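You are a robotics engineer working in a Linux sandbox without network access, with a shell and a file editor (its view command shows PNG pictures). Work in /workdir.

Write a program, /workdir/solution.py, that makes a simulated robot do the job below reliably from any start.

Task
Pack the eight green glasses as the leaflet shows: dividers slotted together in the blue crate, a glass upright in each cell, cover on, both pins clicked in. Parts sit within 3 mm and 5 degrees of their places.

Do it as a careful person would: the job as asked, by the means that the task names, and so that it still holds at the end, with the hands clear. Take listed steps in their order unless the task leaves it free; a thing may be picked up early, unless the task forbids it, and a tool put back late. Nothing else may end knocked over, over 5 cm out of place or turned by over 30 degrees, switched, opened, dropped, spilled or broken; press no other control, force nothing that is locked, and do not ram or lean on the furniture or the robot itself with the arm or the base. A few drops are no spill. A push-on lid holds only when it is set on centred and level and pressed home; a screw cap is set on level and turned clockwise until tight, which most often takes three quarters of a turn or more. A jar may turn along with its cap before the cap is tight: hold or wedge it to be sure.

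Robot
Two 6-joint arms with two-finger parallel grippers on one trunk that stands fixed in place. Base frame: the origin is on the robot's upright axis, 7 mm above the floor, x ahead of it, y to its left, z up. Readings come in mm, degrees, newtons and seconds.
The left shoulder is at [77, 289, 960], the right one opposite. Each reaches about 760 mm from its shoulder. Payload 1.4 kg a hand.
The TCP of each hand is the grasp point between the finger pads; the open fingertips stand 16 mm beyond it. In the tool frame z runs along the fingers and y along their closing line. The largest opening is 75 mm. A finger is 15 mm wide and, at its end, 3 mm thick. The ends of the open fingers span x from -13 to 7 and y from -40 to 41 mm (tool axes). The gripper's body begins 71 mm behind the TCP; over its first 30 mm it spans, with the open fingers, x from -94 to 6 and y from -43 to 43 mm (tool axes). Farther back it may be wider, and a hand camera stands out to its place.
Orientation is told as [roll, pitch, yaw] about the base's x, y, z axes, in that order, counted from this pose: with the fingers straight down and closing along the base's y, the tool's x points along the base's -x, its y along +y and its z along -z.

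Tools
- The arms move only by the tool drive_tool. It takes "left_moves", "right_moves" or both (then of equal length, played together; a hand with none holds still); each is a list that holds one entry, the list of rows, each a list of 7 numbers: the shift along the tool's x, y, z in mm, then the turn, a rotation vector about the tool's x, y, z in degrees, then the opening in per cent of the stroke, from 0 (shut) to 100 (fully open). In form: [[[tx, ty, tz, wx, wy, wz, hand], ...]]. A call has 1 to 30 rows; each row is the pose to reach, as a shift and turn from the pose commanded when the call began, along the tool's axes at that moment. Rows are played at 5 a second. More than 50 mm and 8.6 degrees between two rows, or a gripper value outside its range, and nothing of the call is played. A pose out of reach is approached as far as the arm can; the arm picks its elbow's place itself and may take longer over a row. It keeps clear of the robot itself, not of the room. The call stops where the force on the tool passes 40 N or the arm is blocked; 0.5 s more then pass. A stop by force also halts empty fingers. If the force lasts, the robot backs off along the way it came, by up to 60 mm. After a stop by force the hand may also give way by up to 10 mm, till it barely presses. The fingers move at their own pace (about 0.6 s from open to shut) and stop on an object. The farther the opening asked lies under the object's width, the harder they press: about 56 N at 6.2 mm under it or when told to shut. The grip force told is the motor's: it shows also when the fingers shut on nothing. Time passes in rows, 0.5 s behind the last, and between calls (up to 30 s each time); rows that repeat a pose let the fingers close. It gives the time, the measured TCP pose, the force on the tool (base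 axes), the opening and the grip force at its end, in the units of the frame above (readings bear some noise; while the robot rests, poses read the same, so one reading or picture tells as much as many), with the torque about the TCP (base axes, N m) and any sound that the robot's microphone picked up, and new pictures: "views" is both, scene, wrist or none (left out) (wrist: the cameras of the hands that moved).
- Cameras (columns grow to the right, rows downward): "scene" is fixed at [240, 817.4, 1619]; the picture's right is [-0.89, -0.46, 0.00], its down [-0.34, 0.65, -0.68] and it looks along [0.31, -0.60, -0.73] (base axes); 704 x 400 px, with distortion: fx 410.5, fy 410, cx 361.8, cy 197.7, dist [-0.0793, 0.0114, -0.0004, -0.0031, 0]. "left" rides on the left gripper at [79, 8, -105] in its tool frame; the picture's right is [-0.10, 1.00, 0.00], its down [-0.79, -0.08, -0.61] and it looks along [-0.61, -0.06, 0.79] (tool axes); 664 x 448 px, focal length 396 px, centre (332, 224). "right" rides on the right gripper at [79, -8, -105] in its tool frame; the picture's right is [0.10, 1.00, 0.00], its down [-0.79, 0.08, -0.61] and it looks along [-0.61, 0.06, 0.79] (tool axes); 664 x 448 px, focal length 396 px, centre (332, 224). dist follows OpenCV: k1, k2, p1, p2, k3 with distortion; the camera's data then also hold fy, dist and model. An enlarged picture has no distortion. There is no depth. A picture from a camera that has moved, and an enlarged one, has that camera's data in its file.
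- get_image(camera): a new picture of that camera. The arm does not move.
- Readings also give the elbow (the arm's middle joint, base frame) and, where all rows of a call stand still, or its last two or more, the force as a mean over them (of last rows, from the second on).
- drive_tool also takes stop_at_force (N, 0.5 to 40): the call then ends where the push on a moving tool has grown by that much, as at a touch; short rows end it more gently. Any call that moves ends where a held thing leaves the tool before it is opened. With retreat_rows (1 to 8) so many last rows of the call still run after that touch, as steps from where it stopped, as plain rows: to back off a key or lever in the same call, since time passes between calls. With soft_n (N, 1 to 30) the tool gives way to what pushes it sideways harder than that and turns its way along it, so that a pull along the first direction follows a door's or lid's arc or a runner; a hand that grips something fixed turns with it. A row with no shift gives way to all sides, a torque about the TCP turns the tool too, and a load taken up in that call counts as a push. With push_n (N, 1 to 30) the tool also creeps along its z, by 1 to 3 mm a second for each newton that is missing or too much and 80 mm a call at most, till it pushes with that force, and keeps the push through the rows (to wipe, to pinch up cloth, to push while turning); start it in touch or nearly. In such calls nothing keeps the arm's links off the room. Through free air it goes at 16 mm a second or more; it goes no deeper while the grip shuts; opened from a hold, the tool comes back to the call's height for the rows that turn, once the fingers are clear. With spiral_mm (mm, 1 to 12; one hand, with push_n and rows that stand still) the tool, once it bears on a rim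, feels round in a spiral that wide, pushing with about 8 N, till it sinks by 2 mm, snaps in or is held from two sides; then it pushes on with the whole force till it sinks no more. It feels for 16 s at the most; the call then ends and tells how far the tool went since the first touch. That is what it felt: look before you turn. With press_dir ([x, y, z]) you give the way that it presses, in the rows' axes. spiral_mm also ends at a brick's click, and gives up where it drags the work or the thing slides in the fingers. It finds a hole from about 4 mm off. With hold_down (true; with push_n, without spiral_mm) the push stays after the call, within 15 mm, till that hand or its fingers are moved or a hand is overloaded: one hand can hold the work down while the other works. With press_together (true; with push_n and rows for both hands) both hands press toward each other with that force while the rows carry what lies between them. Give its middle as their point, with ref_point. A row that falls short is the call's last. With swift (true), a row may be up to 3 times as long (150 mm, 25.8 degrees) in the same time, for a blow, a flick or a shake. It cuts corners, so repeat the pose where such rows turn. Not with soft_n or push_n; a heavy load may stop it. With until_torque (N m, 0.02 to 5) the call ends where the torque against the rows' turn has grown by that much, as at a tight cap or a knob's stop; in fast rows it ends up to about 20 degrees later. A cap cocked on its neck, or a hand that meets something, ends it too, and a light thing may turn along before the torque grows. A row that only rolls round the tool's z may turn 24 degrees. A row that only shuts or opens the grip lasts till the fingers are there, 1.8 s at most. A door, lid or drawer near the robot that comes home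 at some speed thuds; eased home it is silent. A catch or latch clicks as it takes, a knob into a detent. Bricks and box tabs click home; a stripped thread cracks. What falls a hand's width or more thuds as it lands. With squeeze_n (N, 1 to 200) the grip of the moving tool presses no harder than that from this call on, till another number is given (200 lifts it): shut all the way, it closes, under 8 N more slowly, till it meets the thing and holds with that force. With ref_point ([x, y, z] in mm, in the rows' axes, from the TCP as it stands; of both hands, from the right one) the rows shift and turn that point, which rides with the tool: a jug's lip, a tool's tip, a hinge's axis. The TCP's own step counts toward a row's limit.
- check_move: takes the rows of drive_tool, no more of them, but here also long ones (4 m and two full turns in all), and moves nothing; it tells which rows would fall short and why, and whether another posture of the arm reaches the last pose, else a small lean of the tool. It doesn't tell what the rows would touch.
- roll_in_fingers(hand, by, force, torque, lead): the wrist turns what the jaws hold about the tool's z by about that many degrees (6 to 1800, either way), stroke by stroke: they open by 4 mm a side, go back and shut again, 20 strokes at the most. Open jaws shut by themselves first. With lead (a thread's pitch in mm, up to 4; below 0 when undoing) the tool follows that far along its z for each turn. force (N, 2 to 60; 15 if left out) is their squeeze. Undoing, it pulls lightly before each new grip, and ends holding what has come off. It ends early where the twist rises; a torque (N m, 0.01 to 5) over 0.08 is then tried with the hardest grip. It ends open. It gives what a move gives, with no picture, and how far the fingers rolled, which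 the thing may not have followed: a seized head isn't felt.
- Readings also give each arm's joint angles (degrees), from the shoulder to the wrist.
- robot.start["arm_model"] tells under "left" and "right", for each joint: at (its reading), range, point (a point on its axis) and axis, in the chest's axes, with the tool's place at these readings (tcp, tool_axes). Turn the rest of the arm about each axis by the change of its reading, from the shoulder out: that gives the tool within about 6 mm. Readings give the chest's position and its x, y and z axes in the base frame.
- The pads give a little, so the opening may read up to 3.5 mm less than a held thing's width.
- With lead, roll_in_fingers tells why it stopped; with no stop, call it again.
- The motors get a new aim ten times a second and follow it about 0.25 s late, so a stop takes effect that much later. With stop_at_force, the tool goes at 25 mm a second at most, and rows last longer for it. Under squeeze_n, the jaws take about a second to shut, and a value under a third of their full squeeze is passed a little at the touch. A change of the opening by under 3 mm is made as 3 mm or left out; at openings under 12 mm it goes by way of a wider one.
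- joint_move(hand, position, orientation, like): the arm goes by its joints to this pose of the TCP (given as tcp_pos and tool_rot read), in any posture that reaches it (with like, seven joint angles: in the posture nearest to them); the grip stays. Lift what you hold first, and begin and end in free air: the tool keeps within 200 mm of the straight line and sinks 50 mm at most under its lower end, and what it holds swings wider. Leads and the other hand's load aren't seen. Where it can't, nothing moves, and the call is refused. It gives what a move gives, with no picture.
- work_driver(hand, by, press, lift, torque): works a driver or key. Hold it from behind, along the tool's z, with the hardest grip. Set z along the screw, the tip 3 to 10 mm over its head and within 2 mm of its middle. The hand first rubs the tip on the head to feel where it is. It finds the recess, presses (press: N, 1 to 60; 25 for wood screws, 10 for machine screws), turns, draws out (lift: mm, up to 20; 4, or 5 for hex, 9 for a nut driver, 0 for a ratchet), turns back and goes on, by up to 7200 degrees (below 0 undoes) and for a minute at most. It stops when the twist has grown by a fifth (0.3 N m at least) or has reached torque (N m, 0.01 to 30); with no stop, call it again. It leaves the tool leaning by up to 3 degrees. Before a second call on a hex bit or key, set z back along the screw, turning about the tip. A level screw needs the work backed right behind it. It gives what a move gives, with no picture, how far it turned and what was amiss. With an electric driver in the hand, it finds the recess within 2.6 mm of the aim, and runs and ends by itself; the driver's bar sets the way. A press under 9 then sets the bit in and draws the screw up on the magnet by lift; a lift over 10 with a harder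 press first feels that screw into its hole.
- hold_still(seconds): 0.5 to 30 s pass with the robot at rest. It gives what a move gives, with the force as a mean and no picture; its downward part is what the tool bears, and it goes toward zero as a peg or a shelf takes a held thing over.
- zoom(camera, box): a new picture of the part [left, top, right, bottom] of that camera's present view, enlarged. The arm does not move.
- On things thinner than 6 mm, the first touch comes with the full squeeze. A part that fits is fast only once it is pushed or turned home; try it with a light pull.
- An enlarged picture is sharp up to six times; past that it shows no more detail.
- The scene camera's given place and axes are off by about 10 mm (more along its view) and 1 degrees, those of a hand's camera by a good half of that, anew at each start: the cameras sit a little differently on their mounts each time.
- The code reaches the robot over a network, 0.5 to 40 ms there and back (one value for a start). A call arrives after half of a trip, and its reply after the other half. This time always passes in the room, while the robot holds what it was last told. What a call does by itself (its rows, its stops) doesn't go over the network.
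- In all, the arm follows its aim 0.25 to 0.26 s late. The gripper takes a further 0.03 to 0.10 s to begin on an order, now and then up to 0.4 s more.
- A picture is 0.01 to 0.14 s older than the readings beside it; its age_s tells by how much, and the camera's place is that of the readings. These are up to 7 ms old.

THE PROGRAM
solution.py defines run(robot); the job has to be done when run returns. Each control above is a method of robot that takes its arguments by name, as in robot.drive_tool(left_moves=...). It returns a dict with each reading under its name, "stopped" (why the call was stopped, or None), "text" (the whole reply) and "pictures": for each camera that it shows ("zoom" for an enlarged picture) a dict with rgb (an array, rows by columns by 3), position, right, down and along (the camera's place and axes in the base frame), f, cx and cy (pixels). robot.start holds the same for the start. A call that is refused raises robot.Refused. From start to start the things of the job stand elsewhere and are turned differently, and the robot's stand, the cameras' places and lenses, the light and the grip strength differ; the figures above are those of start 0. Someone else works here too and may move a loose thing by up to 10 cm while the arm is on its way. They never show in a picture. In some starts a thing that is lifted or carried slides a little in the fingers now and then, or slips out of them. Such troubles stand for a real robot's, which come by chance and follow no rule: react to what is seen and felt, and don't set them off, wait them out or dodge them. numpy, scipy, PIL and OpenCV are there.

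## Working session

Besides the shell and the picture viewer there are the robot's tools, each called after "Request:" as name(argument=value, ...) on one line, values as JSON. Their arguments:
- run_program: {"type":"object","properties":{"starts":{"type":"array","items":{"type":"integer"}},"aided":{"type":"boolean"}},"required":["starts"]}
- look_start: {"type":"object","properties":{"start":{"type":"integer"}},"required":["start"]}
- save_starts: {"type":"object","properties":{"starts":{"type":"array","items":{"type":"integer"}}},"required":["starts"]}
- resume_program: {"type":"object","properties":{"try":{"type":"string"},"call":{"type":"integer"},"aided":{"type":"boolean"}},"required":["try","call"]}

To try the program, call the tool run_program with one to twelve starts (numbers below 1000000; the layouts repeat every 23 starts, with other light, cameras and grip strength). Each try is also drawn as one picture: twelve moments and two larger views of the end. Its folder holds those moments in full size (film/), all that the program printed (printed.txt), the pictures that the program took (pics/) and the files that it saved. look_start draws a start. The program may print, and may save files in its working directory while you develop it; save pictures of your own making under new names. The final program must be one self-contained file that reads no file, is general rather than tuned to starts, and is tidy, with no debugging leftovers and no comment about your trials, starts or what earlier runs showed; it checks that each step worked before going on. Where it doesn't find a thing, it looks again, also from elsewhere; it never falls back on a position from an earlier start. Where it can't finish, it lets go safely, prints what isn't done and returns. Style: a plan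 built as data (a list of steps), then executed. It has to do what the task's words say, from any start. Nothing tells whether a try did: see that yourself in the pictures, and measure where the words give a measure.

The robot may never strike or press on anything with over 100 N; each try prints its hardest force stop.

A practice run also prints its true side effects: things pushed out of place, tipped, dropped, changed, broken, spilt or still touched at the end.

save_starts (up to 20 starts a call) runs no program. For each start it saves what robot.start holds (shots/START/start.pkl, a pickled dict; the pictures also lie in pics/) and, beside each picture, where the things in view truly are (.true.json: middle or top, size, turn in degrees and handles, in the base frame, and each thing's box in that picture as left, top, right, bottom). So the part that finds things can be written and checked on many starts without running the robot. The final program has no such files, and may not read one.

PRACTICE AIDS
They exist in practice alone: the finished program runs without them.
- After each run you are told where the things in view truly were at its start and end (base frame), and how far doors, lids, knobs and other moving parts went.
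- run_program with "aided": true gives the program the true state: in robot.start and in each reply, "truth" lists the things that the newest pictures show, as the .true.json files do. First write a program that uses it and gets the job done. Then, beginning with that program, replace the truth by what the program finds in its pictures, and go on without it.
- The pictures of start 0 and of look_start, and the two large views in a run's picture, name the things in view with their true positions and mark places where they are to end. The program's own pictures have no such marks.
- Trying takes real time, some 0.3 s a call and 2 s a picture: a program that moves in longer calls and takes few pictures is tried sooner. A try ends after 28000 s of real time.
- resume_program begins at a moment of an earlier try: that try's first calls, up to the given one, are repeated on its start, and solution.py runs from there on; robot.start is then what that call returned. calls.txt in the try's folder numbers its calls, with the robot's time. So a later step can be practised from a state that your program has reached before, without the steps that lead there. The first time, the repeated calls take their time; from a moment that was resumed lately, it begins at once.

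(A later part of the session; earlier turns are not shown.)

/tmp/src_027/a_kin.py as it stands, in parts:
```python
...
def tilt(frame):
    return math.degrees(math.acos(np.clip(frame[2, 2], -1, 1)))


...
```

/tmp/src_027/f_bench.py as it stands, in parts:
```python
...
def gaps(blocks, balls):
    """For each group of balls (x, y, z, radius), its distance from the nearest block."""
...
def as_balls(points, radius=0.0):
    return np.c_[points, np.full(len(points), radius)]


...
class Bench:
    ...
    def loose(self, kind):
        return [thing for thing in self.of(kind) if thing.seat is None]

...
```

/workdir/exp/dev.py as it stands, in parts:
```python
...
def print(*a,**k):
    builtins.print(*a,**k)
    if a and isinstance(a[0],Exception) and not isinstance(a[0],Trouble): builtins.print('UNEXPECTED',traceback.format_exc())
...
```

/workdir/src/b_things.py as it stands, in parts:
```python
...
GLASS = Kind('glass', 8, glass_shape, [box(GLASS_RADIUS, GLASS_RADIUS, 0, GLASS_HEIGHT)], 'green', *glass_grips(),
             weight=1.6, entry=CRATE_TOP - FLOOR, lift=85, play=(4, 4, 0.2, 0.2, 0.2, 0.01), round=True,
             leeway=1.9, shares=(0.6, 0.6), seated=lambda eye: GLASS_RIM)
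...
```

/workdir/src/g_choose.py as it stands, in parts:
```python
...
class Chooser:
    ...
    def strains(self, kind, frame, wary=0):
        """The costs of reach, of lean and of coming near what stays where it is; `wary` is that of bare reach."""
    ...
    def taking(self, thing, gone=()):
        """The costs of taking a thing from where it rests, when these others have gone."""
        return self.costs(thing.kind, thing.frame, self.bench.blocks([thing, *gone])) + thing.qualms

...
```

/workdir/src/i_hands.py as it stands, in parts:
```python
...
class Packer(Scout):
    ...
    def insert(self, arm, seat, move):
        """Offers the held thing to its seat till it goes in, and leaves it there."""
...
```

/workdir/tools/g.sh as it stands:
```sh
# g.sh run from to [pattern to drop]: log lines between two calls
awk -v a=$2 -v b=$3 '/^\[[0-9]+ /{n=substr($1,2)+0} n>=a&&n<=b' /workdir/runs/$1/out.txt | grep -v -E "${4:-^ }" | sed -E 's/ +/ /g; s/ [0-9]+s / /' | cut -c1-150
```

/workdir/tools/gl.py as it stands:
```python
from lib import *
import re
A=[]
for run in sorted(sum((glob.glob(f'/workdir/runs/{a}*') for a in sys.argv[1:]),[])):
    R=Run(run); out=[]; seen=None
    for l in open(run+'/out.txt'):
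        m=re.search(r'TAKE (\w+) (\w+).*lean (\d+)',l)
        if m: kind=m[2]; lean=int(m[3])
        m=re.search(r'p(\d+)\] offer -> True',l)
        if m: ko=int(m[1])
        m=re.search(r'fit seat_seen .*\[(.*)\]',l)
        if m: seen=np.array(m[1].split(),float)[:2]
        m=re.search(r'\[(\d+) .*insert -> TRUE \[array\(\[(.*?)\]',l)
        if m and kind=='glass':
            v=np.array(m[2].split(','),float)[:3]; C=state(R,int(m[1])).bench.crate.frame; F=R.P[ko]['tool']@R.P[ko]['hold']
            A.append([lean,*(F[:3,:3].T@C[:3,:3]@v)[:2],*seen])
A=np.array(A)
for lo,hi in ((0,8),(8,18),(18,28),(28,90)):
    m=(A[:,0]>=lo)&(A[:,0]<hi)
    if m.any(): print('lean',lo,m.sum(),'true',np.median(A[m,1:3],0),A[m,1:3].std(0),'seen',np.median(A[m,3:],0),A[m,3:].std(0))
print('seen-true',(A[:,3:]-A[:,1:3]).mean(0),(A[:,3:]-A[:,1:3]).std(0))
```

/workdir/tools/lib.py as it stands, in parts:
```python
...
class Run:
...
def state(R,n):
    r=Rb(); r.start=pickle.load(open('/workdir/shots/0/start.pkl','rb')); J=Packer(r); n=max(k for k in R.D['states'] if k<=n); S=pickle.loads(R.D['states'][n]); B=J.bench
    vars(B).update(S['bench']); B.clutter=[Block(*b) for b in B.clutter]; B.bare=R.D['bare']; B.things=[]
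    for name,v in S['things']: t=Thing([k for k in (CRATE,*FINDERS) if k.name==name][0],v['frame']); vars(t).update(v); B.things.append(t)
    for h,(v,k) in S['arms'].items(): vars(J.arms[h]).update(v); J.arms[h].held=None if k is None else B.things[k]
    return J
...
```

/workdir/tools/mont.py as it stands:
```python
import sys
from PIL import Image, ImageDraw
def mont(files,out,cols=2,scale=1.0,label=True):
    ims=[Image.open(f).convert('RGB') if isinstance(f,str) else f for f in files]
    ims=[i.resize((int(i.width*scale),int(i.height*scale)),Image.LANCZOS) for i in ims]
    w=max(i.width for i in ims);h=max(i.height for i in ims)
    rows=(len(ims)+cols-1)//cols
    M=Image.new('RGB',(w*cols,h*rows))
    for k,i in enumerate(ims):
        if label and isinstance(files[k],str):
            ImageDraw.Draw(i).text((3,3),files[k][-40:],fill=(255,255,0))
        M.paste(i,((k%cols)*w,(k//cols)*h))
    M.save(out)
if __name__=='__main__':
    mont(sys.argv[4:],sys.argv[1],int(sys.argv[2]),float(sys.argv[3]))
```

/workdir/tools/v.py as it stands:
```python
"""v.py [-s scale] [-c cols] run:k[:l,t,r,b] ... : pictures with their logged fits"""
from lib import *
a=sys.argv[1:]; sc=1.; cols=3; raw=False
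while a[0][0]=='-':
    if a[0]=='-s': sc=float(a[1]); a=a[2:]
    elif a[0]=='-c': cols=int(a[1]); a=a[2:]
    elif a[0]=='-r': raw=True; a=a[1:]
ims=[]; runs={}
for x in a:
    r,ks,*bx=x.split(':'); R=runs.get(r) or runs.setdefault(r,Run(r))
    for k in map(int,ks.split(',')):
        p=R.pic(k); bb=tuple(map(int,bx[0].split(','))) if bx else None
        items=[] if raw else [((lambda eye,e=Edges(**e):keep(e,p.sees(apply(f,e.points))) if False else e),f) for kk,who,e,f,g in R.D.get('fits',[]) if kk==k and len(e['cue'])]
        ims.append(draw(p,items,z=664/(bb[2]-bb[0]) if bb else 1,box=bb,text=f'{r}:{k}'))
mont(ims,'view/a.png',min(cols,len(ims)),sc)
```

Request:
run_program(starts=[46,26,29,47,48,50,51,53], aided=true)

```text
start 46: the program ran to its end; ended at 987 s after 686 calls; force stops 0; side effects: none; picture: runs/039_start46/film.png
truly, at the start (base frame, mm): blue glass crate middle [490.0, 68.0, 758.0], turned -131.0 degrees; long divider middle [476.0, 429.0, 763.0], turned 8.0 degrees; short divider middle [544.0, 481.0, 763.0], turned 8.0 degrees; short divider middle [396.0, 460.0, 763.0], turned 8.0 degrees; short divider middle [464.0, 512.0, 763.0], turned 8.0 degrees; green dessert glass middle [651.0, -152.0, 776.0], turned 30.0 degrees; green dessert glass middle [649.0, -260.0, 776.0], turned -79.0 degrees; green dessert glass middle [643.0, -326.0, 776.0], turned 13.0 degrees; green dessert glass middle [571.0, -164.0, 776.0], turned -126.0 degrees; green dessert glass middle [571.0, -296.0, 776.0], turned -165.0 degrees; green dessert glass middle [441.0, -192.0, 776.0], turned 98.0 degrees; green dessert glass middle [431.0, -327.0, 776.0], turned 120.0 degrees; green dessert glass middle [492.0, -291.0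, 776.0], turned -79.0 degrees; clear crate cover middle [489.0, 334.0, 775.0], turned 8.0 degrees; red locking pin middle [568.0, -346.0, 753.0], turned 95.0 degrees; divider board middle [480.0, 399.0, 745.0], turned -82.0 degrees
truly, at the end (base frame, mm): blue glass crate middle [421.0, 40.0, 758.0], turned 89.0 degrees; long divider middle [421.0, 40.0, 759.0], turned -91.0 degrees; short divider middle [421.0, -24.0, 759.0], turned -1.0 degrees; short divider middle [421.0, 40.0, 759.0], turned -1.0 degrees; short divider middle [422.0, 104.0, 759.0], turned -1.0 degrees; green dessert glass middle [654.0, 33.0, 758.0], turned -1.0 degrees; green dessert glass middle [450.0, 70.0, 772.0], turned 99.0 degrees; green dessert glass middle [393.0, 137.0, 772.0], turned 65.0 degrees; green dessert glass middle [393.0, 73.0, 772.0], turned -103.0 degrees; green dessert glass middle [450.0, 7.0, 772.0], turned -131.0 degrees; green dessert glass middle [449.0, -58.0, 772.0], turned 34.0 degrees; green dessert glass middle [390.0, -56.0, 772.0], turned 69.0 degrees; green dessert glass middle [389.0, 8.0, 772.0], turned -42.0 degrees; clear crate cover middle [489.0, 334.0, 775.0], turned 8.0 degrees; red locking pin middle [498.0, -341.0, 753.0], turned 129.0 degrees; red locking pin middle [568.0, -346.0, 753.0], turned 131.0 degrees

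start 26: the program ran to its end; ended at 817 s after 592 calls; force stops 0; side effects: none; picture: runs/039_start26/film.png
truly, at the start (base frame, mm): blue glass crate middle [387.0, 21.0, 754.0], turned 82.0 degrees; long divider middle [383.0, 391.0, 759.0], turned 7.0 degrees; short divider middle [453.0, 442.0, 759.0], turned 7.0 degrees; short divider middle [304.0, 425.0, 759.0], turned 7.0 degrees; short divider middle [374.0, 475.0, 759.0], turned 7.0 degrees; green dessert glass middle [551.0, -202.0, 772.0], turned -85.0 degrees; green dessert glass middle [576.0, -270.0, 772.0], turned 175.0 degrees; green dessert glass middle [619.0, -353.0, 769.0], turned -62.0 degrees; green dessert glass middle [471.0, -209.0, 772.0], turned -85.0 degrees; green dessert glass middle [477.0, -288.0, 772.0], turned -85.0 degrees; green dessert glass middle [484.0, -368.0, 772.0], turned -85.0 degrees; green dessert glass middle [391.0, -215.0, 772.0], turned -85.0 degrees; green dessert glass middle [358.0, -302.0, 772.0], turned -29.0 degrees; clear crate cover middle [394.0, 296.0, 771.0], turned 7.0 degrees; red locking pin middle [550.0, -349.0, 749.0], turned 12.0 degrees; red locking pin middle [348.0, -406.0, 749.0], turned -136.0 degrees
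truly, at the end (base frame, mm): blue glass crate middle [387.0, 21.0, 754.0], turned 82.0 degrees; green dessert glass middle [681.0, -200.0, 753.0], turned 47.0 degrees; clear crate cover middle [394.0, 296.0, 771.0], turned 7.0 degrees; red locking pin middle [550.0, -349.0, 749.0], turned 12.0 degrees; divider board middle [387.0, 362.0, 741.0], turned -83.0 degrees

start 29: the program ran to its end; ended at 925 s after 616 calls; force stops 0; side effects: dessert glass was dropped, not set down; dessert glass was dropped, not set down; dessert glass was dropped, not set down; picture: runs/039_start29/film.png
truly, at the start (base frame, mm): blue glass crate middle [488.0, 59.0, 757.0], turned 176.0 degrees; long divider middle [562.0, 354.0, 762.0], turned -9.0 degrees; short divider middle [643.0, 384.0, 762.0], turned -9.0 degrees; short divider middle [494.0, 407.0, 762.0], turned -9.0 degrees; short divider middle [575.0, 437.0, 762.0], turned -9.0 degrees; green dessert glass middle [513.0, -258.0, 775.0], turned -103.0 degrees; green dessert glass middle [495.0, -336.0, 775.0], turned -103.0 degrees; green dessert glass middle [529.0, -424.0, 772.0], turned -90.0 degrees; green dessert glass middle [459.0, -181.0, 770.0], turned 174.0 degrees; green dessert glass middle [417.0, -319.0, 775.0], turned -103.0 degrees; green dessert glass middle [407.0, -409.0, 775.0], turned -80.0 degrees; green dessert glass middle [374.0, -203.0, 775.0], turned -100.0 degrees; green dessert glass middle [271.0, -225.0, 772.0], turned -52.0 degrees; clear crate cover middle [547.0, 259.0, 774.0], turned -9.0 degrees; red locking pin middle [277.0, -336.0, 752.0], turned -107.0 degrees; red locking pin middle [343.0, -284.0, 751.0], turned -40.0 degrees
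truly, at the end (base frame, mm): blue glass crate middle [387.0, 24.0, 757.0], turned 100.0 degrees; long divider middle [387.0, 24.0, 758.0], turned -80.0 degrees; short divider middle [398.0, -39.0, 758.0], turned 10.0 degrees; short divider middle [387.0, 24.0, 758.0], turned 9.0 degrees; short divider middle [376.0, 87.0, 758.0], turned 9.0 degrees; green dessert glass middle [498.0, -144.0, 757.0], turned 150.0 degrees; green dessert glass middle [341.0, 114.0, 771.0], turned 161.0 degrees; green dessert glass middle [729.0, -280.0, 756.0], turned 5.0 degrees; green dessert glass middle [433.0, -65.0, 771.0], turned 130.0 degrees; green dessert glass middle [422.0, -3.0, 771.0], turned -47.0 degrees; green dessert glass middle [352.0, 50.0, 771.0], turned -16.0 degrees; green dessert glass middle [363.0, -14.0, 771.0], turned -69.0 degrees; green dessert glass middle [375.0, -75.0, 771.0], turned 3.0 degrees; clear crate cover middle [547.0, 259.0, 774.0], turned -9.0 degrees; red locking pin middle [277.0, -336.0, 752.0], turned -107.0 degrees; red locking pin middle [343.0, -284.0, 752.0], turned -40.0 degrees

start 47: the program ran to its end; ended at 1001 s after 662 calls; force stops 0; side effects: dessert glass was dropped, not set down; dessert glass was dropped, not set down; dessert glass was dropped, not set down; picture: runs/039_start47/film.png
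truly, at the start (base frame, mm): blue glass crate middle [477.0, -85.0, 759.0], turned 0.0 degrees; long divider middle [543.0, 263.0, 764.0], turned -7.0 degrees; short divider middle [622.0, 296.0, 764.0], turned -7.0 degrees; short divider middle [473.0, 313.0, 764.0], turned -7.0 degrees; short divider middle [553.0, 346.0, 764.0], turned -7.0 degrees; green dessert glass middle [560.0, -362.0, 777.0], turned -97.0 degrees; green dessert glass middle [584.0, -269.0, 769.0], turned 145.0 degrees; green dessert glass middle [536.0, -539.0, 777.0], turned 131.0 degrees; green dessert glass middle [461.0, -257.0, 769.0], turned 115.0 degrees; green dessert glass middle [482.0, -379.0, 777.0], turned -119.0 degrees; green dessert glass middle [451.0, -517.0, 777.0], turned -2.0 degrees; green dessert glass middle [401.0, -343.0, 777.0], turned -97.0 degrees; green dessert glass middle [392.0, -423.0, 777.0], turned -97.0 degrees; clear crate cover middle [517.0, 118.0, 777.0], turned 5.0 degrees; red locking pin middle [316.0, -344.0, 747.0], turned 169.0 degrees; red locking pin middle [276.0, -366.0, 746.0], turned 137.0 degrees
truly, at the end (base frame, mm): blue glass crate middle [420.0, -141.0, 759.0], turned 48.0 degrees; long divider middle [419.0, -141.0, 760.0], turned 48.0 degrees; short divider middle [420.0, -141.0, 760.0], turned -41.0 degrees; short divider middle [462.0, -93.0, 760.0], turned -41.0 degrees; green dessert glass middle [462.0, -235.0, 759.0], turned -43.0 degrees; green dessert glass middle [418.0, -97.0, 773.0], turned 146.0 degrees; green dessert glass middle [464.0, -137.0, 773.0], turned 153.0 degrees; green dessert glass middle [333.0, -193.0, 773.0], turned 150.0 degrees; green dessert glass middle [379.0, -234.0, 773.0], turned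 -100.0 degrees; green dessert glass middle [506.0, -90.0, 773.0], turned 70.0 degrees; green dessert glass middle [421.0, -185.0, 773.0], turned -96.0 degrees; green dessert glass middle [375.0, -146.0, 773.0], turned 12.0 degrees; clear crate cover middle [517.0, 118.0, 777.0], turned 5.0 degrees; red locking pin middle [316.0, -344.0, 747.0], turned 169.0 degrees; red locking pin middle [276.0, -366.0, 746.0], turned 137.0 degrees; glass board middle [457.0, -430.0, 749.0], turned -97.0 degrees

start 48: the program ran to its end; ended at 1030 s after 711 calls; force stops 0; side effects: none; picture: runs/039_start48/film.png
truly, at the start (base frame, mm): blue glass crate middle [444.0, 17.0, 760.0], turned 1.0 degrees; long divider middle [444.0, 423.0, 765.0], turned 7.0 degrees; short divider middle [514.0, 473.0, 765.0], turned 7.0 degrees; short divider middle [365.0, 456.0, 765.0], turned 7.0 degrees; short divider middle [435.0, 507.0, 765.0], turned 7.0 degrees; green dessert glass middle [516.0, -111.0, 770.0], turned -133.0 degrees; green dessert glass middle [584.0, -268.0, 778.0], turned -84.0 degrees; green dessert glass middle [629.0, -361.0, 778.0], turned 2.0 degrees; green dessert glass middle [501.0, -216.0, 778.0], turned -134.0 degrees; green dessert glass middle [517.0, -315.0, 778.0], turned 140.0 degrees; green dessert glass middle [343.0, -309.0, 776.0], turned -1.0 degrees; green dessert glass middle [386.0, -186.0, 778.0], turned 122.0 degrees; green dessert glass middle [425.0, -285.0, 778.0], turned -84.0 degrees; clear crate cover middle [455.0, 328.0, 778.0], turned 7.0 degrees; red locking pin middle [522.0, -380.0, 755.0], turned 12.0 degrees; red locking pin middle [441.0, -390.0, 755.0], turned -132.0 degrees
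truly, at the end (base frame, mm): blue glass crate middle [360.0, 37.0, 760.0], turned -90.0 degrees; long divider middle [360.0, 37.0, 761.0], turned -90.0 degrees; short divider middle [359.0, 101.0, 761.0], turned 0.0 degrees; short divider middle [360.0, 37.0, 761.0], turned 0.0 degrees; green dessert glass middle [390.0, 6.0, 774.0], turned -104.0 degrees; green dessert glass middle [391.0, 69.0, 774.0], turned -48.0 degrees; green dessert glass middle [774.0, -271.0, 760.0], turned 90.0 degrees; green dessert glass middle [330.0, 69.0, 774.0], turned -101.0 degrees; green dessert glass middle [329.0, 133.0, 774.0], turned 17.0 degrees; green dessert glass middle [332.0, -60.0, 774.0], turned -35.0 degrees; green dessert glass middle [330.0, 5.0, 774.0], turned 139.0 degrees; green dessert glass middle [390.0, -60.0, 774.0], turned -121.0 degrees; clear crate cover middle [455.0, 328.0, 778.0], turned 7.0 degrees; red locking pin middle [522.0, -380.0, 755.0], turned 12.0 degrees; divider board middle [448.0, 394.0, 747.0], turned -83.0 degrees

start 50: the program ran to its end; ended at 971 s after 651 calls; force stops 0; side effects: none; picture: runs/039_start50/film.png
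truly, at the start (base frame, mm): blue glass crate middle [397.0, 205.0, 770.0], turned 55.0 degrees; long divider middle [308.0, 545.0, 775.0], turned 14.0 degrees; short divider middle [370.0, 605.0, 775.0], turned 14.0 degrees; short divider middle [225.0, 568.0, 775.0], turned 14.0 degrees; short divider middle [287.0, 627.0, 775.0], turned 14.0 degrees; green dessert glass middle [562.0, -18.0, 789.0], turned -76.0 degrees; green dessert glass middle [582.0, -95.0, 789.0], turned -76.0 degrees; green dessert glass middle [632.0, -189.0, 789.0], turned 104.0 degrees; green dessert glass middle [482.0, 15.0, 786.0], turned -3.0 degrees; green dessert glass middle [504.0, -115.0, 789.0], turned -76.0 degrees; green dessert glass middle [524.0, -192.0, 789.0], turned -76.0 degrees; green dessert glass middle [327.0, -90.0, 785.0], turned -179.0 degrees; green dessert glass middle [385.0, -152.0, 789.0], turned -79.0 degrees; clear crate cover middle [332.0, 452.0, 788.0], turned 14.0 degrees; red locking pin middle [466.0, -207.0, 777.0], turned -76.0 degrees; red locking pin middle [405.0, -69.0, 765.0], turned 91.0 degrees
truly, at the end (base frame, mm): blue glass crate middle [397.0, 205.0, 770.0], turned 55.0 degrees; long divider middle [397.0, 205.0, 771.0], turned 55.0 degrees; short divider middle [434.0, 258.0, 771.0], turned -35.0 degrees; short divider middle [360.0, 153.0, 771.0], turned -35.0 degrees; green dessert glass middle [354.0, 196.0, 785.0], turned -117.0 degrees; green dessert glass middle [419.0, 59.0, 770.0], turned 43.0 degrees; green dessert glass middle [402.0, 161.0, 785.0], turned -173.0 degrees; green dessert glass middle [390.0, 249.0, 785.0], turned 176.0 degrees; green dessert glass middle [366.0, 109.0, 785.0], turned -93.0 degrees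; green dessert glass middle [318.0, 143.0, 785.0], turned -4.0 degrees; green dessert glass middle [428.0, 301.0, 785.0], turned -20.0 degrees; clear crate cover middle [332.0, 452.0, 788.0], turned 14.0 degrees; red locking pin middle [466.0, -207.0, 777.0], turned -76.0 degrees; red locking pin middle [405.0, -69.0, 765.0], turned 91.0 degrees; divider board middle [316.0, 516.0, 757.0], turned -76.0 degrees

start 51: the program ran to its end; ended at 1189 s after 865 calls; force stops 0; side effects: none; picture: runs/039_start51/film.png
truly, at the start (base frame, mm): blue glass crate middle [432.0, -42.0, 767.0], turned -179.0 degrees; long divider middle [445.0, 365.0, 772.0], turned -4.0 degrees; short divider middle [523.0, 402.0, 772.0], turned -4.0 degrees; short divider middle [373.0, 411.0, 772.0], turned -4.0 degrees; short divider middle [450.0, 448.0, 772.0], turned -4.0 degrees; green dessert glass middle [511.0, -257.0, 785.0], turned -92.0 degrees; green dessert glass middle [523.0, -323.0, 785.0], turned -93.0 degrees; green dessert glass middle [530.0, -423.0, 785.0], turned -69.0 degrees; green dessert glass middle [521.0, -182.0, 777.0], turned -33.0 degrees; green dessert glass middle [380.0, -335.0, 785.0], turned -144.0 degrees; green dessert glass middle [426.0, -414.0, 785.0], turned -92.0 degrees; green dessert glass middle [329.0, -223.0, 785.0], turned 68.0 degrees; green dessert glass middle [264.0, -332.0, 782.0], turned 174.0 degrees; clear crate cover middle [439.0, 269.0, 784.0], turned -4.0 degrees; red locking pin middle [366.0, -412.0, 774.0], turned -92.0 degrees; red locking pin middle [306.0, -410.0, 774.0], turned -92.0 degrees
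truly, at the end (base frame, mm): blue glass crate middle [364.0, -11.0, 767.0], turned 124.0 degrees; long divider middle [363.0, -11.0, 768.0], turned -56.0 degrees; short divider middle [400.0, -64.0, 768.0], turned 34.0 degrees; short divider middle [364.0, -11.0, 768.0], turned 35.0 degrees; short divider middle [327.0, 42.0, 768.0], turned 34.0 degrees; green dessert glass middle [284.0, 51.0, 781.0], turned -26.0 degrees; green dessert glass middle [334.0, 84.0, 781.0], turned -18.0 degrees; green dessert glass middle [370.0, 31.0, 781.0], turned 18.0 degrees; green dessert glass middle [393.0, -108.0, 781.0], turned -22.0 degrees; green dessert glass middle [358.0, -55.0, 781.0], turned -147.0 degrees; green dessert glass middle [406.0, -21.0, 781.0], turned 5.0 degrees; green dessert glass middle [320.0, -2.0, 781.0], turned 124.0 degrees; green dessert glass middle [441.0, -73.0, 781.0], turned -57.0 degrees; clear crate cover middle [363.0, -11.0, 812.0], turned -55.0 degrees; red locking pin middle [277.0, 115.0, 790.0], turned 78.0 degrees; divider board middle [443.0, 335.0, 754.0], turned -94.0 degrees

start 53: the program ran to its end; ended at 995 s after 687 calls; force stops 0; side effects: none; picture: runs/039_start53/film.png
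truly, at the start (base frame, mm): blue glass crate middle [469.0, 109.0, 772.0], turned 6.0 degrees; long divider middle [420.0, 432.0, 777.0], turned 5.0 degrees; short divider middle [491.0, 481.0, 777.0], turned 5.0 degrees; short divider middle [342.0, 467.0, 777.0], turned 5.0 degrees; short divider middle [413.0, 516.0, 777.0], turned 5.0 degrees; green dessert glass middle [569.0, -84.0, 782.0], turned 140.0 degrees; green dessert glass middle [595.0, -243.0, 790.0], turned -78.0 degrees; green dessert glass middle [650.0, -317.0, 790.0], turned 155.0 degrees; green dessert glass middle [451.0, -81.0, 782.0], turned 82.0 degrees; green dessert glass middle [524.0, -229.0, 790.0], turned 13.0 degrees; green dessert glass middle [508.0, -336.0, 790.0], turned 175.0 degrees; green dessert glass middle [422.0, -197.0, 790.0], turned -78.0 degrees; green dessert glass middle [439.0, -276.0, 790.0], turned -78.0 degrees; clear crate cover middle [429.0, 336.0, 789.0], turned 5.0 degrees; red locking pin middle [363.0, -235.0, 766.0], turned 115.0 degrees; red locking pin middle [444.0, -325.0, 766.0], turned 17.0 degrees
truly, at the end (base frame, mm): blue glass crate middle [339.0, 73.0, 772.0], turned -92.0 degrees; long divider middle [338.0, 73.0, 773.0], turned -92.0 degrees; short divider middle [340.0, 137.0, 773.0], turned -2.0 degrees; short divider middle [337.0, 9.0, 773.0], turned -2.0 degrees; short divider middle [339.0, 73.0, 773.0], turned -2.0 degrees; green dessert glass middle [370.0, 104.0, 786.0], turned 154.0 degrees; green dessert glass middle [308.0, 107.0, 786.0], turned 53.0 degrees; green dessert glass middle [719.0, -260.0, 771.0], turned 107.0 degrees; green dessert glass middle [367.0, 39.0, 786.0], turned 83.0 degrees; green dessert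 glass middle [309.0, 41.0, 786.0], turned 139.0 degrees; green dessert glass middle [367.0, -24.0, 786.0], turned 29.0 degrees; green dessert glass middle [305.0, -22.0, 786.0], turned -180.0 degrees; green dessert glass middle [311.0, 170.0, 786.0], turned -33.0 degrees; clear crate cover middle [429.0, 336.0, 789.0], turned 5.0 degrees; red locking pin middle [361.0, -236.0, 766.0], turned -169.0 degrees; red locking pin middle [447.0, -335.0, 766.0], turned -78.0 degrees
```

```bash
cd /workdir && python3 tools/s.py 039 | sed -e 's/<c[0-9p]* the held thing left the tool>//g' -e 's/<[^>]*practice drop>//g' -e 's/<[^>]*was stopped: the held thing left the tool>//g' | cut -c1-1100; grep -c UNEXP runs/039*/out.txt | grep -v ":0"; python3 tools/gl.py 039
```

```text
26:  Llo5.@ Lsh5. Lsh5. Lsh15.@ Rgl5. Rgl0. Rgl15. Rgl10. Rgl15 <c361p115 NOTE will drop glass 4>    Rgl15. Rgl15 <c414p131 NOTE will drop glass 6>    Rgl20 Rgl32. Rgl0> Rgl29@@. <c577p172 no hand can take the glass to its place> <c581p173 no hand can take the glass to its place> <c587p174 the left hand finds no place to look from> <c588p174 the left hand finds no place to look from> <c589p174 Not done: stand a glass in each cell; put the cover on; click both pins in; take> [817s p174 cpu 46] {'NOTE will drop glass ': 3, 'NOTE practice drop': 3, 'the held thing left the tool': 3, 'the right arm was stopped: the held thin': 3, 'no hand can take the glass to its place': 3, 'the left hand finds no place to look fro': 3}
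29: @ Lcr0 <c92p38 NOTE will drop crate 11>>    Llo10@.@ Lsh5. Lsh10. Lsh25.@ Rgl10. Rgl15. Rgl10. Rgl5 <c340p110 NOTE will drop glass 6>    Rgl5. Rgl15 <c392p125 NOTE will drop glass 3>  Rgl14 Lgl33. Rgl35. Lgl5. Rgl40 <c584p177 the glass is not where it was> Rgl41 <c590p179 the glass is not where it was> Rgl43 Rgl43 Rgl40 Rgl41 <c614p187 Not done: stand a glass in each cell; put the cover on; click both pins in; take> [925s p187 cpu 81] {'NOTE practice drop': 4, 'the held thing left the tool': 4, 'NOTE will drop glass ': 3, 'the right arm was stopped: the held thin': 3, 'the glass is not where it was': 6}
46: @ Lcr0 <c110p48 NOTE will drop crate 5>>   @@ Lcr0>@ Llo5..@ Lsh5. Lsh5. Lsh10.@ Rgl5. Rgl5. Rgl15. Rgl15. Rgl20. Rgl30. Rgl30 <c548p168 NOTE will drop glass 10>    Rgl35 <c567p173 NOTE will drop glass 2>  Rgl39 <c585p179 the hand does not get down to the glass> Rgl40 <c594p181 the hand does not get down to the glass> Rgl41> Rgl20. <c664p200 no hand can take the glass to its place> <c668p201 no hand can take the glass to its place> <c683p205 Not done: stand a glass in each cell; put the cover on; click both pins in; take> [987s p205 cpu 111] {'NOTE practice drop': 4, 'the held thing left the tool': 4, 'NOTE will drop glass ': 3, 'the right arm was stopped: the held thin': 3, 'no hand can take the glass to its place': 6}
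47: @ Rcr0 <c85p36 the crate is not where it was>@ Rcr0 <c98p40 NOTE will drop crate 1>>    Llo20@.@@ Rcr0>@ Lsh20. Lsh25. Lsh25.@ Rgl5. Rgl0. Rgl0 <c336p107 NOTE will drop glass 4>    Rgl10. Rgl10 <c394p123 NOTE will drop glass 9> Rgl15 Rgl20. Rgl20. Rgl15> Rgl35 <c519p158 right hand out of reach joint 4 at its end (1 is at the shoulder); short by 4.0 > <c522p159 right hand out of reach joint 4 at its end (1 is at the shoulder); short by 6.0 >. Rgl0. Rgl15> Rgl10. <c640p193 no hand can take the glass to its place> <c643p194 no hand can take the glass to its place> <c660p198 Not done: stand a glass in each cell; put the cover on; click both pins in; take> [1001s p198 cpu 77] {'NOTE practice drop': 4, 'the held thing left the tool': 4, 'the right arm was stopped: the held thin': 4, 'NOTE will drop glass ': 3, 'right hand out of reach joint  at its en': 3, 'no hand can take the glass to its place': 6}
48: @ Lcr0 <c95p40 NOTE will drop crate 5>>    Llo5@.@@ Lcr0>@ Lsh5. Lsh5. Lsh5.@ Rgl10. Rgl0. Rgl10 <c341p110 NOTE will drop glass 7>    Rgl15. Rgl14. Rgl10. Rgl20. Rgl31 <c523p159 NOTE will drop glass 4>  Lgl40  Rgl20 <c572p173 the glass is not between the fingers> <c578p175 no hand can take the glass to its place> Rgl16> Rgl40... Lgl10. <c703p205 the left hand finds no place to look from> <c705p205 the left hand finds no place to look from> <c709p205 Not done: stand a glass in each cell; put the cover on; click both pins in; take> [1030s p205 cpu 86] {'NOTE practice drop': 4, 'the held thing left the tool': 4, 'NOTE will drop glass ': 3, 'the left hand finds no place to look fro': 6}
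50:  Llo0.@ Lsh5. Lsh5. Lsh5.@ Lgl5. Rgl20. Rgl20 <c300p98 NOTE will drop glass 1>    Rgl20 <c318p102 stopped in row 6 (right hand): the held thing left the tool; the commanded pose > <c318p102 the right arm was stopped: stopped in row 6 (right hand): the held thing left th> Rgl20. Lgl14 <c398p120 NOTE will drop glass 1>    Lgl25. Rgl35  Lgl35. Rgl35. Rgl30> Lgl20. Lgl14 <c619p178 the glass is not where it was> Lgl18 <c625p180 the glass is not where it was> Lgl14 Lgl10 Lgl16 Lgl18 <c649p188 Not done: stand a glass in each cell; put the cover on; click both pins in; take> [971s p188 cpu 73] {'NOTE will drop glass ': 3, 'NOTE practice drop': 3, 'the held thing left the tool': 3, 'the glass is not where it was': 6}
51: @ Lcr0 <c97p40 NOTE will drop crate 9>>    Llo5@.@ Lsh5. Lsh5. Lsh5.@ Rgl10. Rgl10. Rgl10 <c313p103 NOTE will drop glass 3>    Rgl10 <c334p109 NOTE will drop glass 1>  Rgl10. Rgl15. Rgl15. Rgl20 Rgl5. Rgl20. Rgl12.. Rgl15. Rgl11.@ Lco5 <c687p211 NOTE will drop cover 10>  Lco33.@ Rpi15 <c744p228 NOTE will drop pin 2> Rpi15!!. push!!!!!!*! Rpi19!!.!*!.@ [1189s p255 cpu 67] {'NOTE practice drop': 6, 'the held thing left the tool': 6, 'NOTE will drop glass ': 3, 'the right arm was stopped: the held thin': 4}
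53: @ Lcr0 <c98p41 NOTE will drop crate 3>>   @@ Lcr0>@ Llo5.@ Lsh5. Lsh5. Lsh0.@ Rgl5. Rgl0 <c308p100 NOTE will drop glass 2>    Rgl10 <c327p105 NOTE will drop glass 4>  Rgl10. Rgl10. Rgl20. Rgl25. Rgl35 Rgl46. Rgl1> Rgl40. Lgl5. Rgl41 <c655p195 the glass is not where it was> Rgl39 <c661p197 the glass is not where it was> Rgl40 Rgl40 Rgl40 Rgl40 <c685p205 Not done: stand a glass in each cell; put the cover on; click both pins in; take> [995s p205 cpu 102] {'NOTE practice drop': 4, 'the held thing left the tool': 4, 'NOTE will drop glass ': 3, 'the right arm was stopped: the held thin': 3, 'the glass is not where it was': 6}
lean 0 14 true [-0.13  0.09] [0.71 0.72] seen [ 0.  -0.1] [0.42 0.71]
lean 8 25 true [-0.43  0.  ] [0.99 1.02] seen [-0.4  0. ] [0.9  0.74]
lean 18 12 true [-0.29  0.13] [1.14 0.55] seen [-0.35  0.2 ] [0.95 0.43]
lean 28 11 true [0.89 0.53] [1.73 0.83] seen [0.7 0.7] [1.5  0.67]
seen-true [ 0.03 -0.1 ] [0.59 0.52]
```

```bash
cd /workdir && bash tools/g.sh 039_start50 612 632 zzz; bash tools/g.sh 039_start53 650 668 zzz;  bash tools/g.sh 039_start29 578 592 zzz; python3 tools/v.py -s 0.8 50:177,178,180 53:194,195,197 29:176,177,179
```

```text
[615 p176] fit see_crate 0.97 249 [ 0.9 -1.2 0.2 -0.2 -0.1 0.1]
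[615 p176] fit seat_seen 0.88 42 [-0.5 1. 0. -0. -0. 0. ]
[615 p176] insert -> TRUE [array([0., 1., 0., 0.])]
[615 p176] CARRY glass 1 call 615 cpu 48
[617 p177] fit see_thing 0.86 152 [ 2.8 0.7 0.5 -0.3 -3.6 -0. ]
[617 p177] ROUTE call 617 cpu 48
[617 p177] TAKE left glass [415.2 60.5 772.3] tilt 89 lean 14 cost 8.0 grip 37
[619 p178] fit see_thing 0.38 70 [-3.1 -0.3 -0.5 0.9 -0.9 -0. ]
the glass is not where it was
[621 p178] CARRY glass 1 call 621 cpu 52
[623 p179] fit see_thing 0.84 154 [-4.9 0.5 -1.9 -0.7 -3.9 -0. ]
[623 p179] ROUTE call 623 cpu 52
[623 p179] TAKE left glass [417. 59.9 767.3] tilt 93 lean 18 cost 8.4 grip 37
[625 p180] fit see_thing 0.35 63 [-5.1 0.3 -4.7 0.2 -0.9 -0. ]
the glass is not where it was
[627 p180] CARRY glass 1 call 627 cpu 56
[629 p181] fit see_thing 0.85 149 [-1.6 -3. 3.7 2.3 4. 0. ]
[629 p181] ROUTE call 629 cpu 57
[629 p181] TAKE left glass [412.3 59.5 765.5] tilt 89 lean 14 cost 8.7 grip 37
[631 p182] fit see_thing 0.33 54 [-11.6 2.4 11.7 -0. -1.3 0. ]
the glass is not where it was
[650 p193] fit see_crate 0.95 251 [ 0.2 -0.3 0.2 0.4 0. 0.2]
[650 p193] fit seat_seen 0.73 35 [0.3 0.4 0. 0. 0. 0. ]
[650 p193] insert -> TRUE [array([ 0. , -1.4, 0. , 0. ])]
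[650 p193] CARRY glass 1 call 650 cpu 83
[653 p194] fit see_thing 0.86 155 [ 1. -3.1 -3.3 1.3 0.1 0. ]
[653 p194] ROUTE call 653 cpu 83
[653 p194] TAKE right glass [ 718.8 -253. 772.3] tilt 89 lean 41 cost 7.2 grip 40
[655 p195] fit see_thing 0.51 91 [ 1.2 0.1 -1.6 0.4 1.2 -0. ]
the glass is not where it was
[657 p195] CARRY glass 1 call 657 cpu 86
[659 p196] fit see_thing 0.78 142 [-1.4 0.3 0.2 0.1 -1.2 0. ]
[659 p196] ROUTE call 659 cpu 87
[659 p196] TAKE right glass [ 719.1 -253.3 770.9] tilt 91 lean 39 cost 7.2 grip 40
[661 p197] fit see_thing 0.52 95 [ 1.9 0.4 -1.9 -0. 2.3 -0. ]
the glass is not where it was
[663 p197] CARRY glass 1 call 663 cpu 89
[665 p198] fit see_thing 0.78 142 [ 0.9 0.5 0.2 -0.8 0.8 0. ]
[665 p198] ROUTE call 665 cpu 90
[665 p198] TAKE right glass [ 719.3 -253.8 771.8] tilt 90 lean 40 cost 7.2 grip 40
[667 p199] fit see_thing 0.53 96 [ 1.5 -0.3 -1.9 1. 1.6 -0. ]
the glass is not where it was
[579 p175] fit see_crate 0.98 293 [-0.1 1. -0. 0.2 0. 0.1]
[579 p175] fit seat_seen 0.88 42 [-0.3 1. 0. -0. -0. 0. ]
[579 p175] insert -> TRUE [array([ 0.6, -0.3, 0. , 0. ])]
[579 p175] CARRY glass 2 call 579 cpu 60
[582 p176] fit see_thing 0.86 150 [ 5.1 -3.1 -2.3 -0.4 -1. 0. ]
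[582 p176] ROUTE call 582 cpu 61
[582 p176] TAKE right glass [ 502.2 -145.2 757.4] tilt 90 lean 40 cost 7.4 grip 40
[584 p177] fit see_thing 0.48 76 [ 0.7 0.8 0.1 0.3 1.7 -0. ]
the glass is not where it was
[586 p177] CARRY glass 2 call 586 cpu 64
[588 p178] fit see_thing 0.92 167 [-2.8 1.6 1.1 -0.1 0.9 0. ]
[588 p178] ROUTE call 588 cpu 65
[588 p178] TAKE right glass [ 504.1 -145.1 754.6] tilt 89 lean 41 cost 7.5 grip 40
[590 p179] fit see_thing 0.46 71 [ 3.3 -0.3 -0.9 0.4 1. -0. ]
the glass is not where it was
[592 p179] CARRY glass 2 call 592 cpu 67
```

View /workdir/view/a.png

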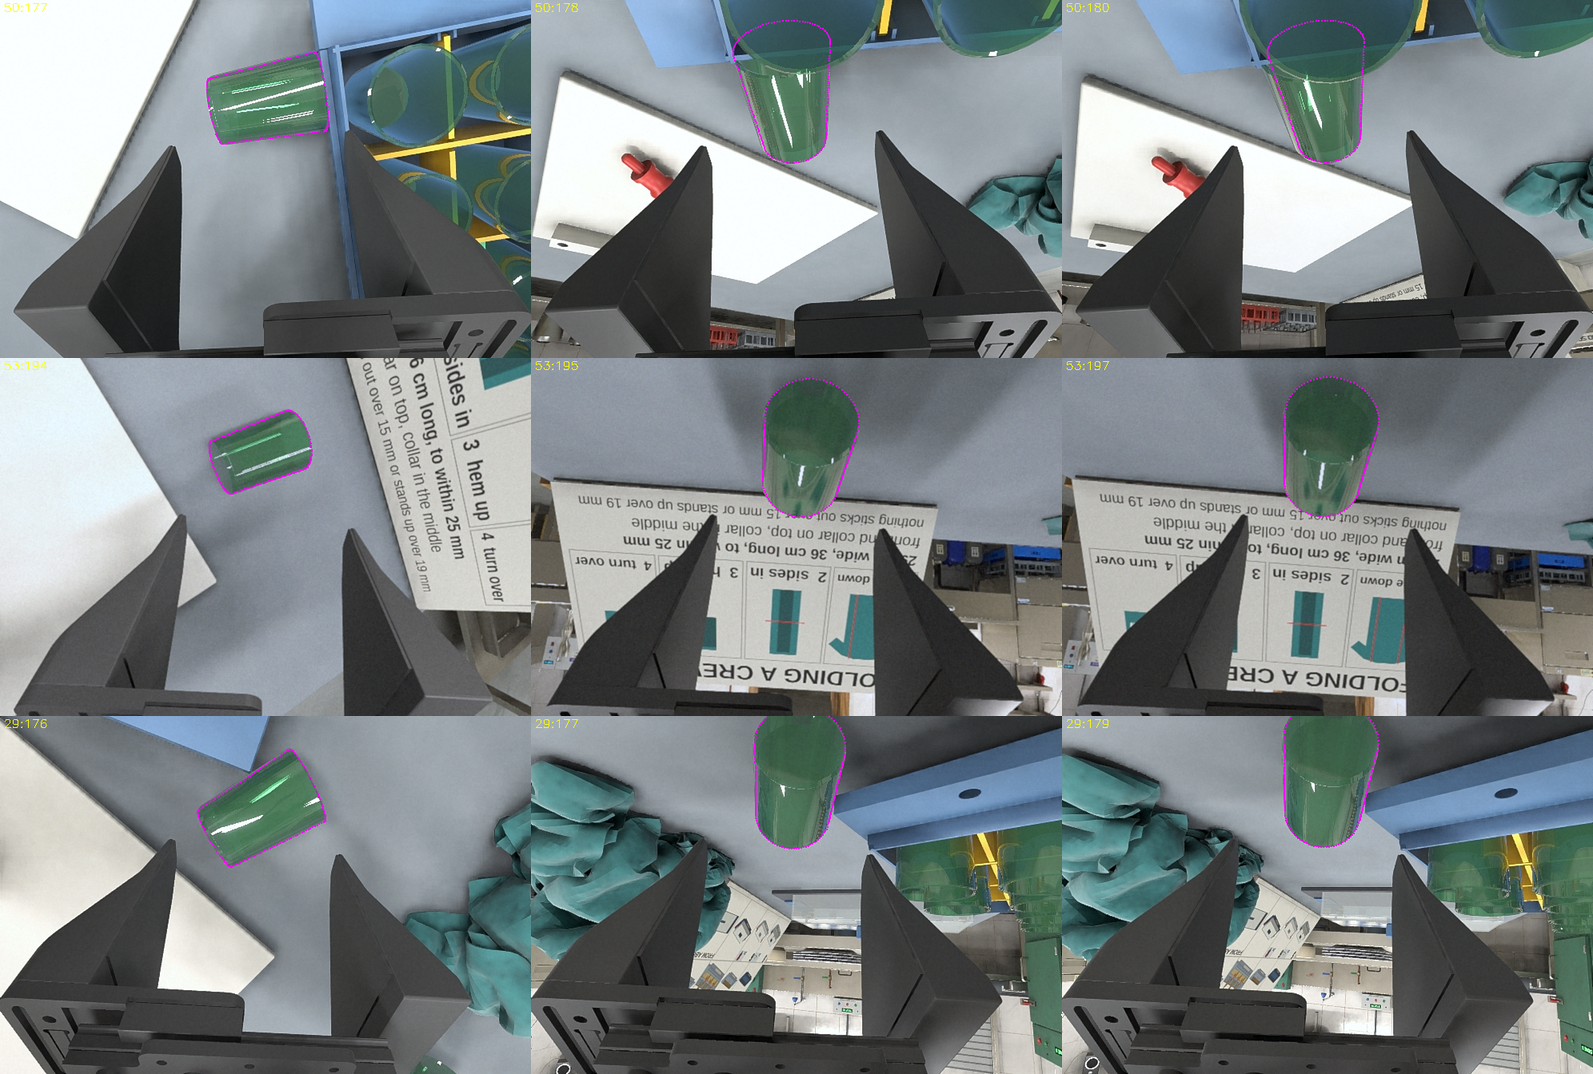

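```bash
cd /workdir && cat > /tmp/t.py <<'EOF'
import sys; sys.path.insert(0,'/workdir/tools')
from lib import *
for s,n in (('46',668),('26',581),('47',643),('48',578)):
    R=Run(s); J=state(R,n); B=J.bench; C=J.chooser
    for t in B.loose(GLASS):
        if tilt(t.frame)<30: continue
        print(s,t.middle,t.frame[:3,2],'strain',C.strains(GLASS,t.frame).min(),'taking',C.taking(t).min())
        cl=B.clutter; B.clutter=cl[1:]; print('  no backdrop',C.taking(t).min(),'gap',gaps(cl[:1],as_balls(t.hull)[None])); B.clutter=cl[:1]; print('  no cloth',C.taking(t).min(),gaps(cl[1:],as_balls(t.hull)[None])); B.clutter=[]; print('  none',C.taking(t).min(), np.unravel_index(C.taking(t).argmin(),C.taking(t).shape)); B.clutter=cl
EOF
python3 /tmp/t.py; python3 tools/v.py -s 0.7 -c 2 46:201 26:173 47:194 48:175
```

```text
46 [650.83  37.55 760.63] [ 0.03  1.   -0.01] strain 100.0 taking 100.0
  no backdrop 100.0 gap [81.89]
  no cloth 100.0 [-5.52]
  none 100.0 (np.int64(0), np.int64(0), np.int64(0))
26 [ 680.71 -203.47  755.84] [ 0.74 -0.67  0.03] strain 100.0 taking 100.0
  no backdrop 100.0 gap [-21.]
  no cloth 100.0 [59.33]
  none 100.0 (np.int64(0), np.int64(0), np.int64(0))
47 [ 465.89 -241.78  755.99] [ 0.67  0.74 -0.  ] strain 0.4262752588829156 taking 100.0
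  no backdrop 100.0 gap [200.]
  no cloth 100.0 [200.]
  none 100.0 (np.int64(0), np.int64(0), np.int64(0))
48 [ 766.69 -268.01  767.47] [1.   0.05 0.01] strain 100.0 taking 100.0
  no backdrop 100.0 gap [-46.99]
  no cloth 100.0 [200.]
  none 100.0 (np.int64(0), np.int64(0), np.int64(0))
48 [500.86 -14.67 763.83] [ 0.97 -0.18 -0.19] strain 2.690316707619253 taking 100.0
  no backdrop 100.0 gap [181.89]
  no cloth 100.0 [87.35]
  none 100.0 (np.int64(0), np.int64(0), np.int64(0))
```

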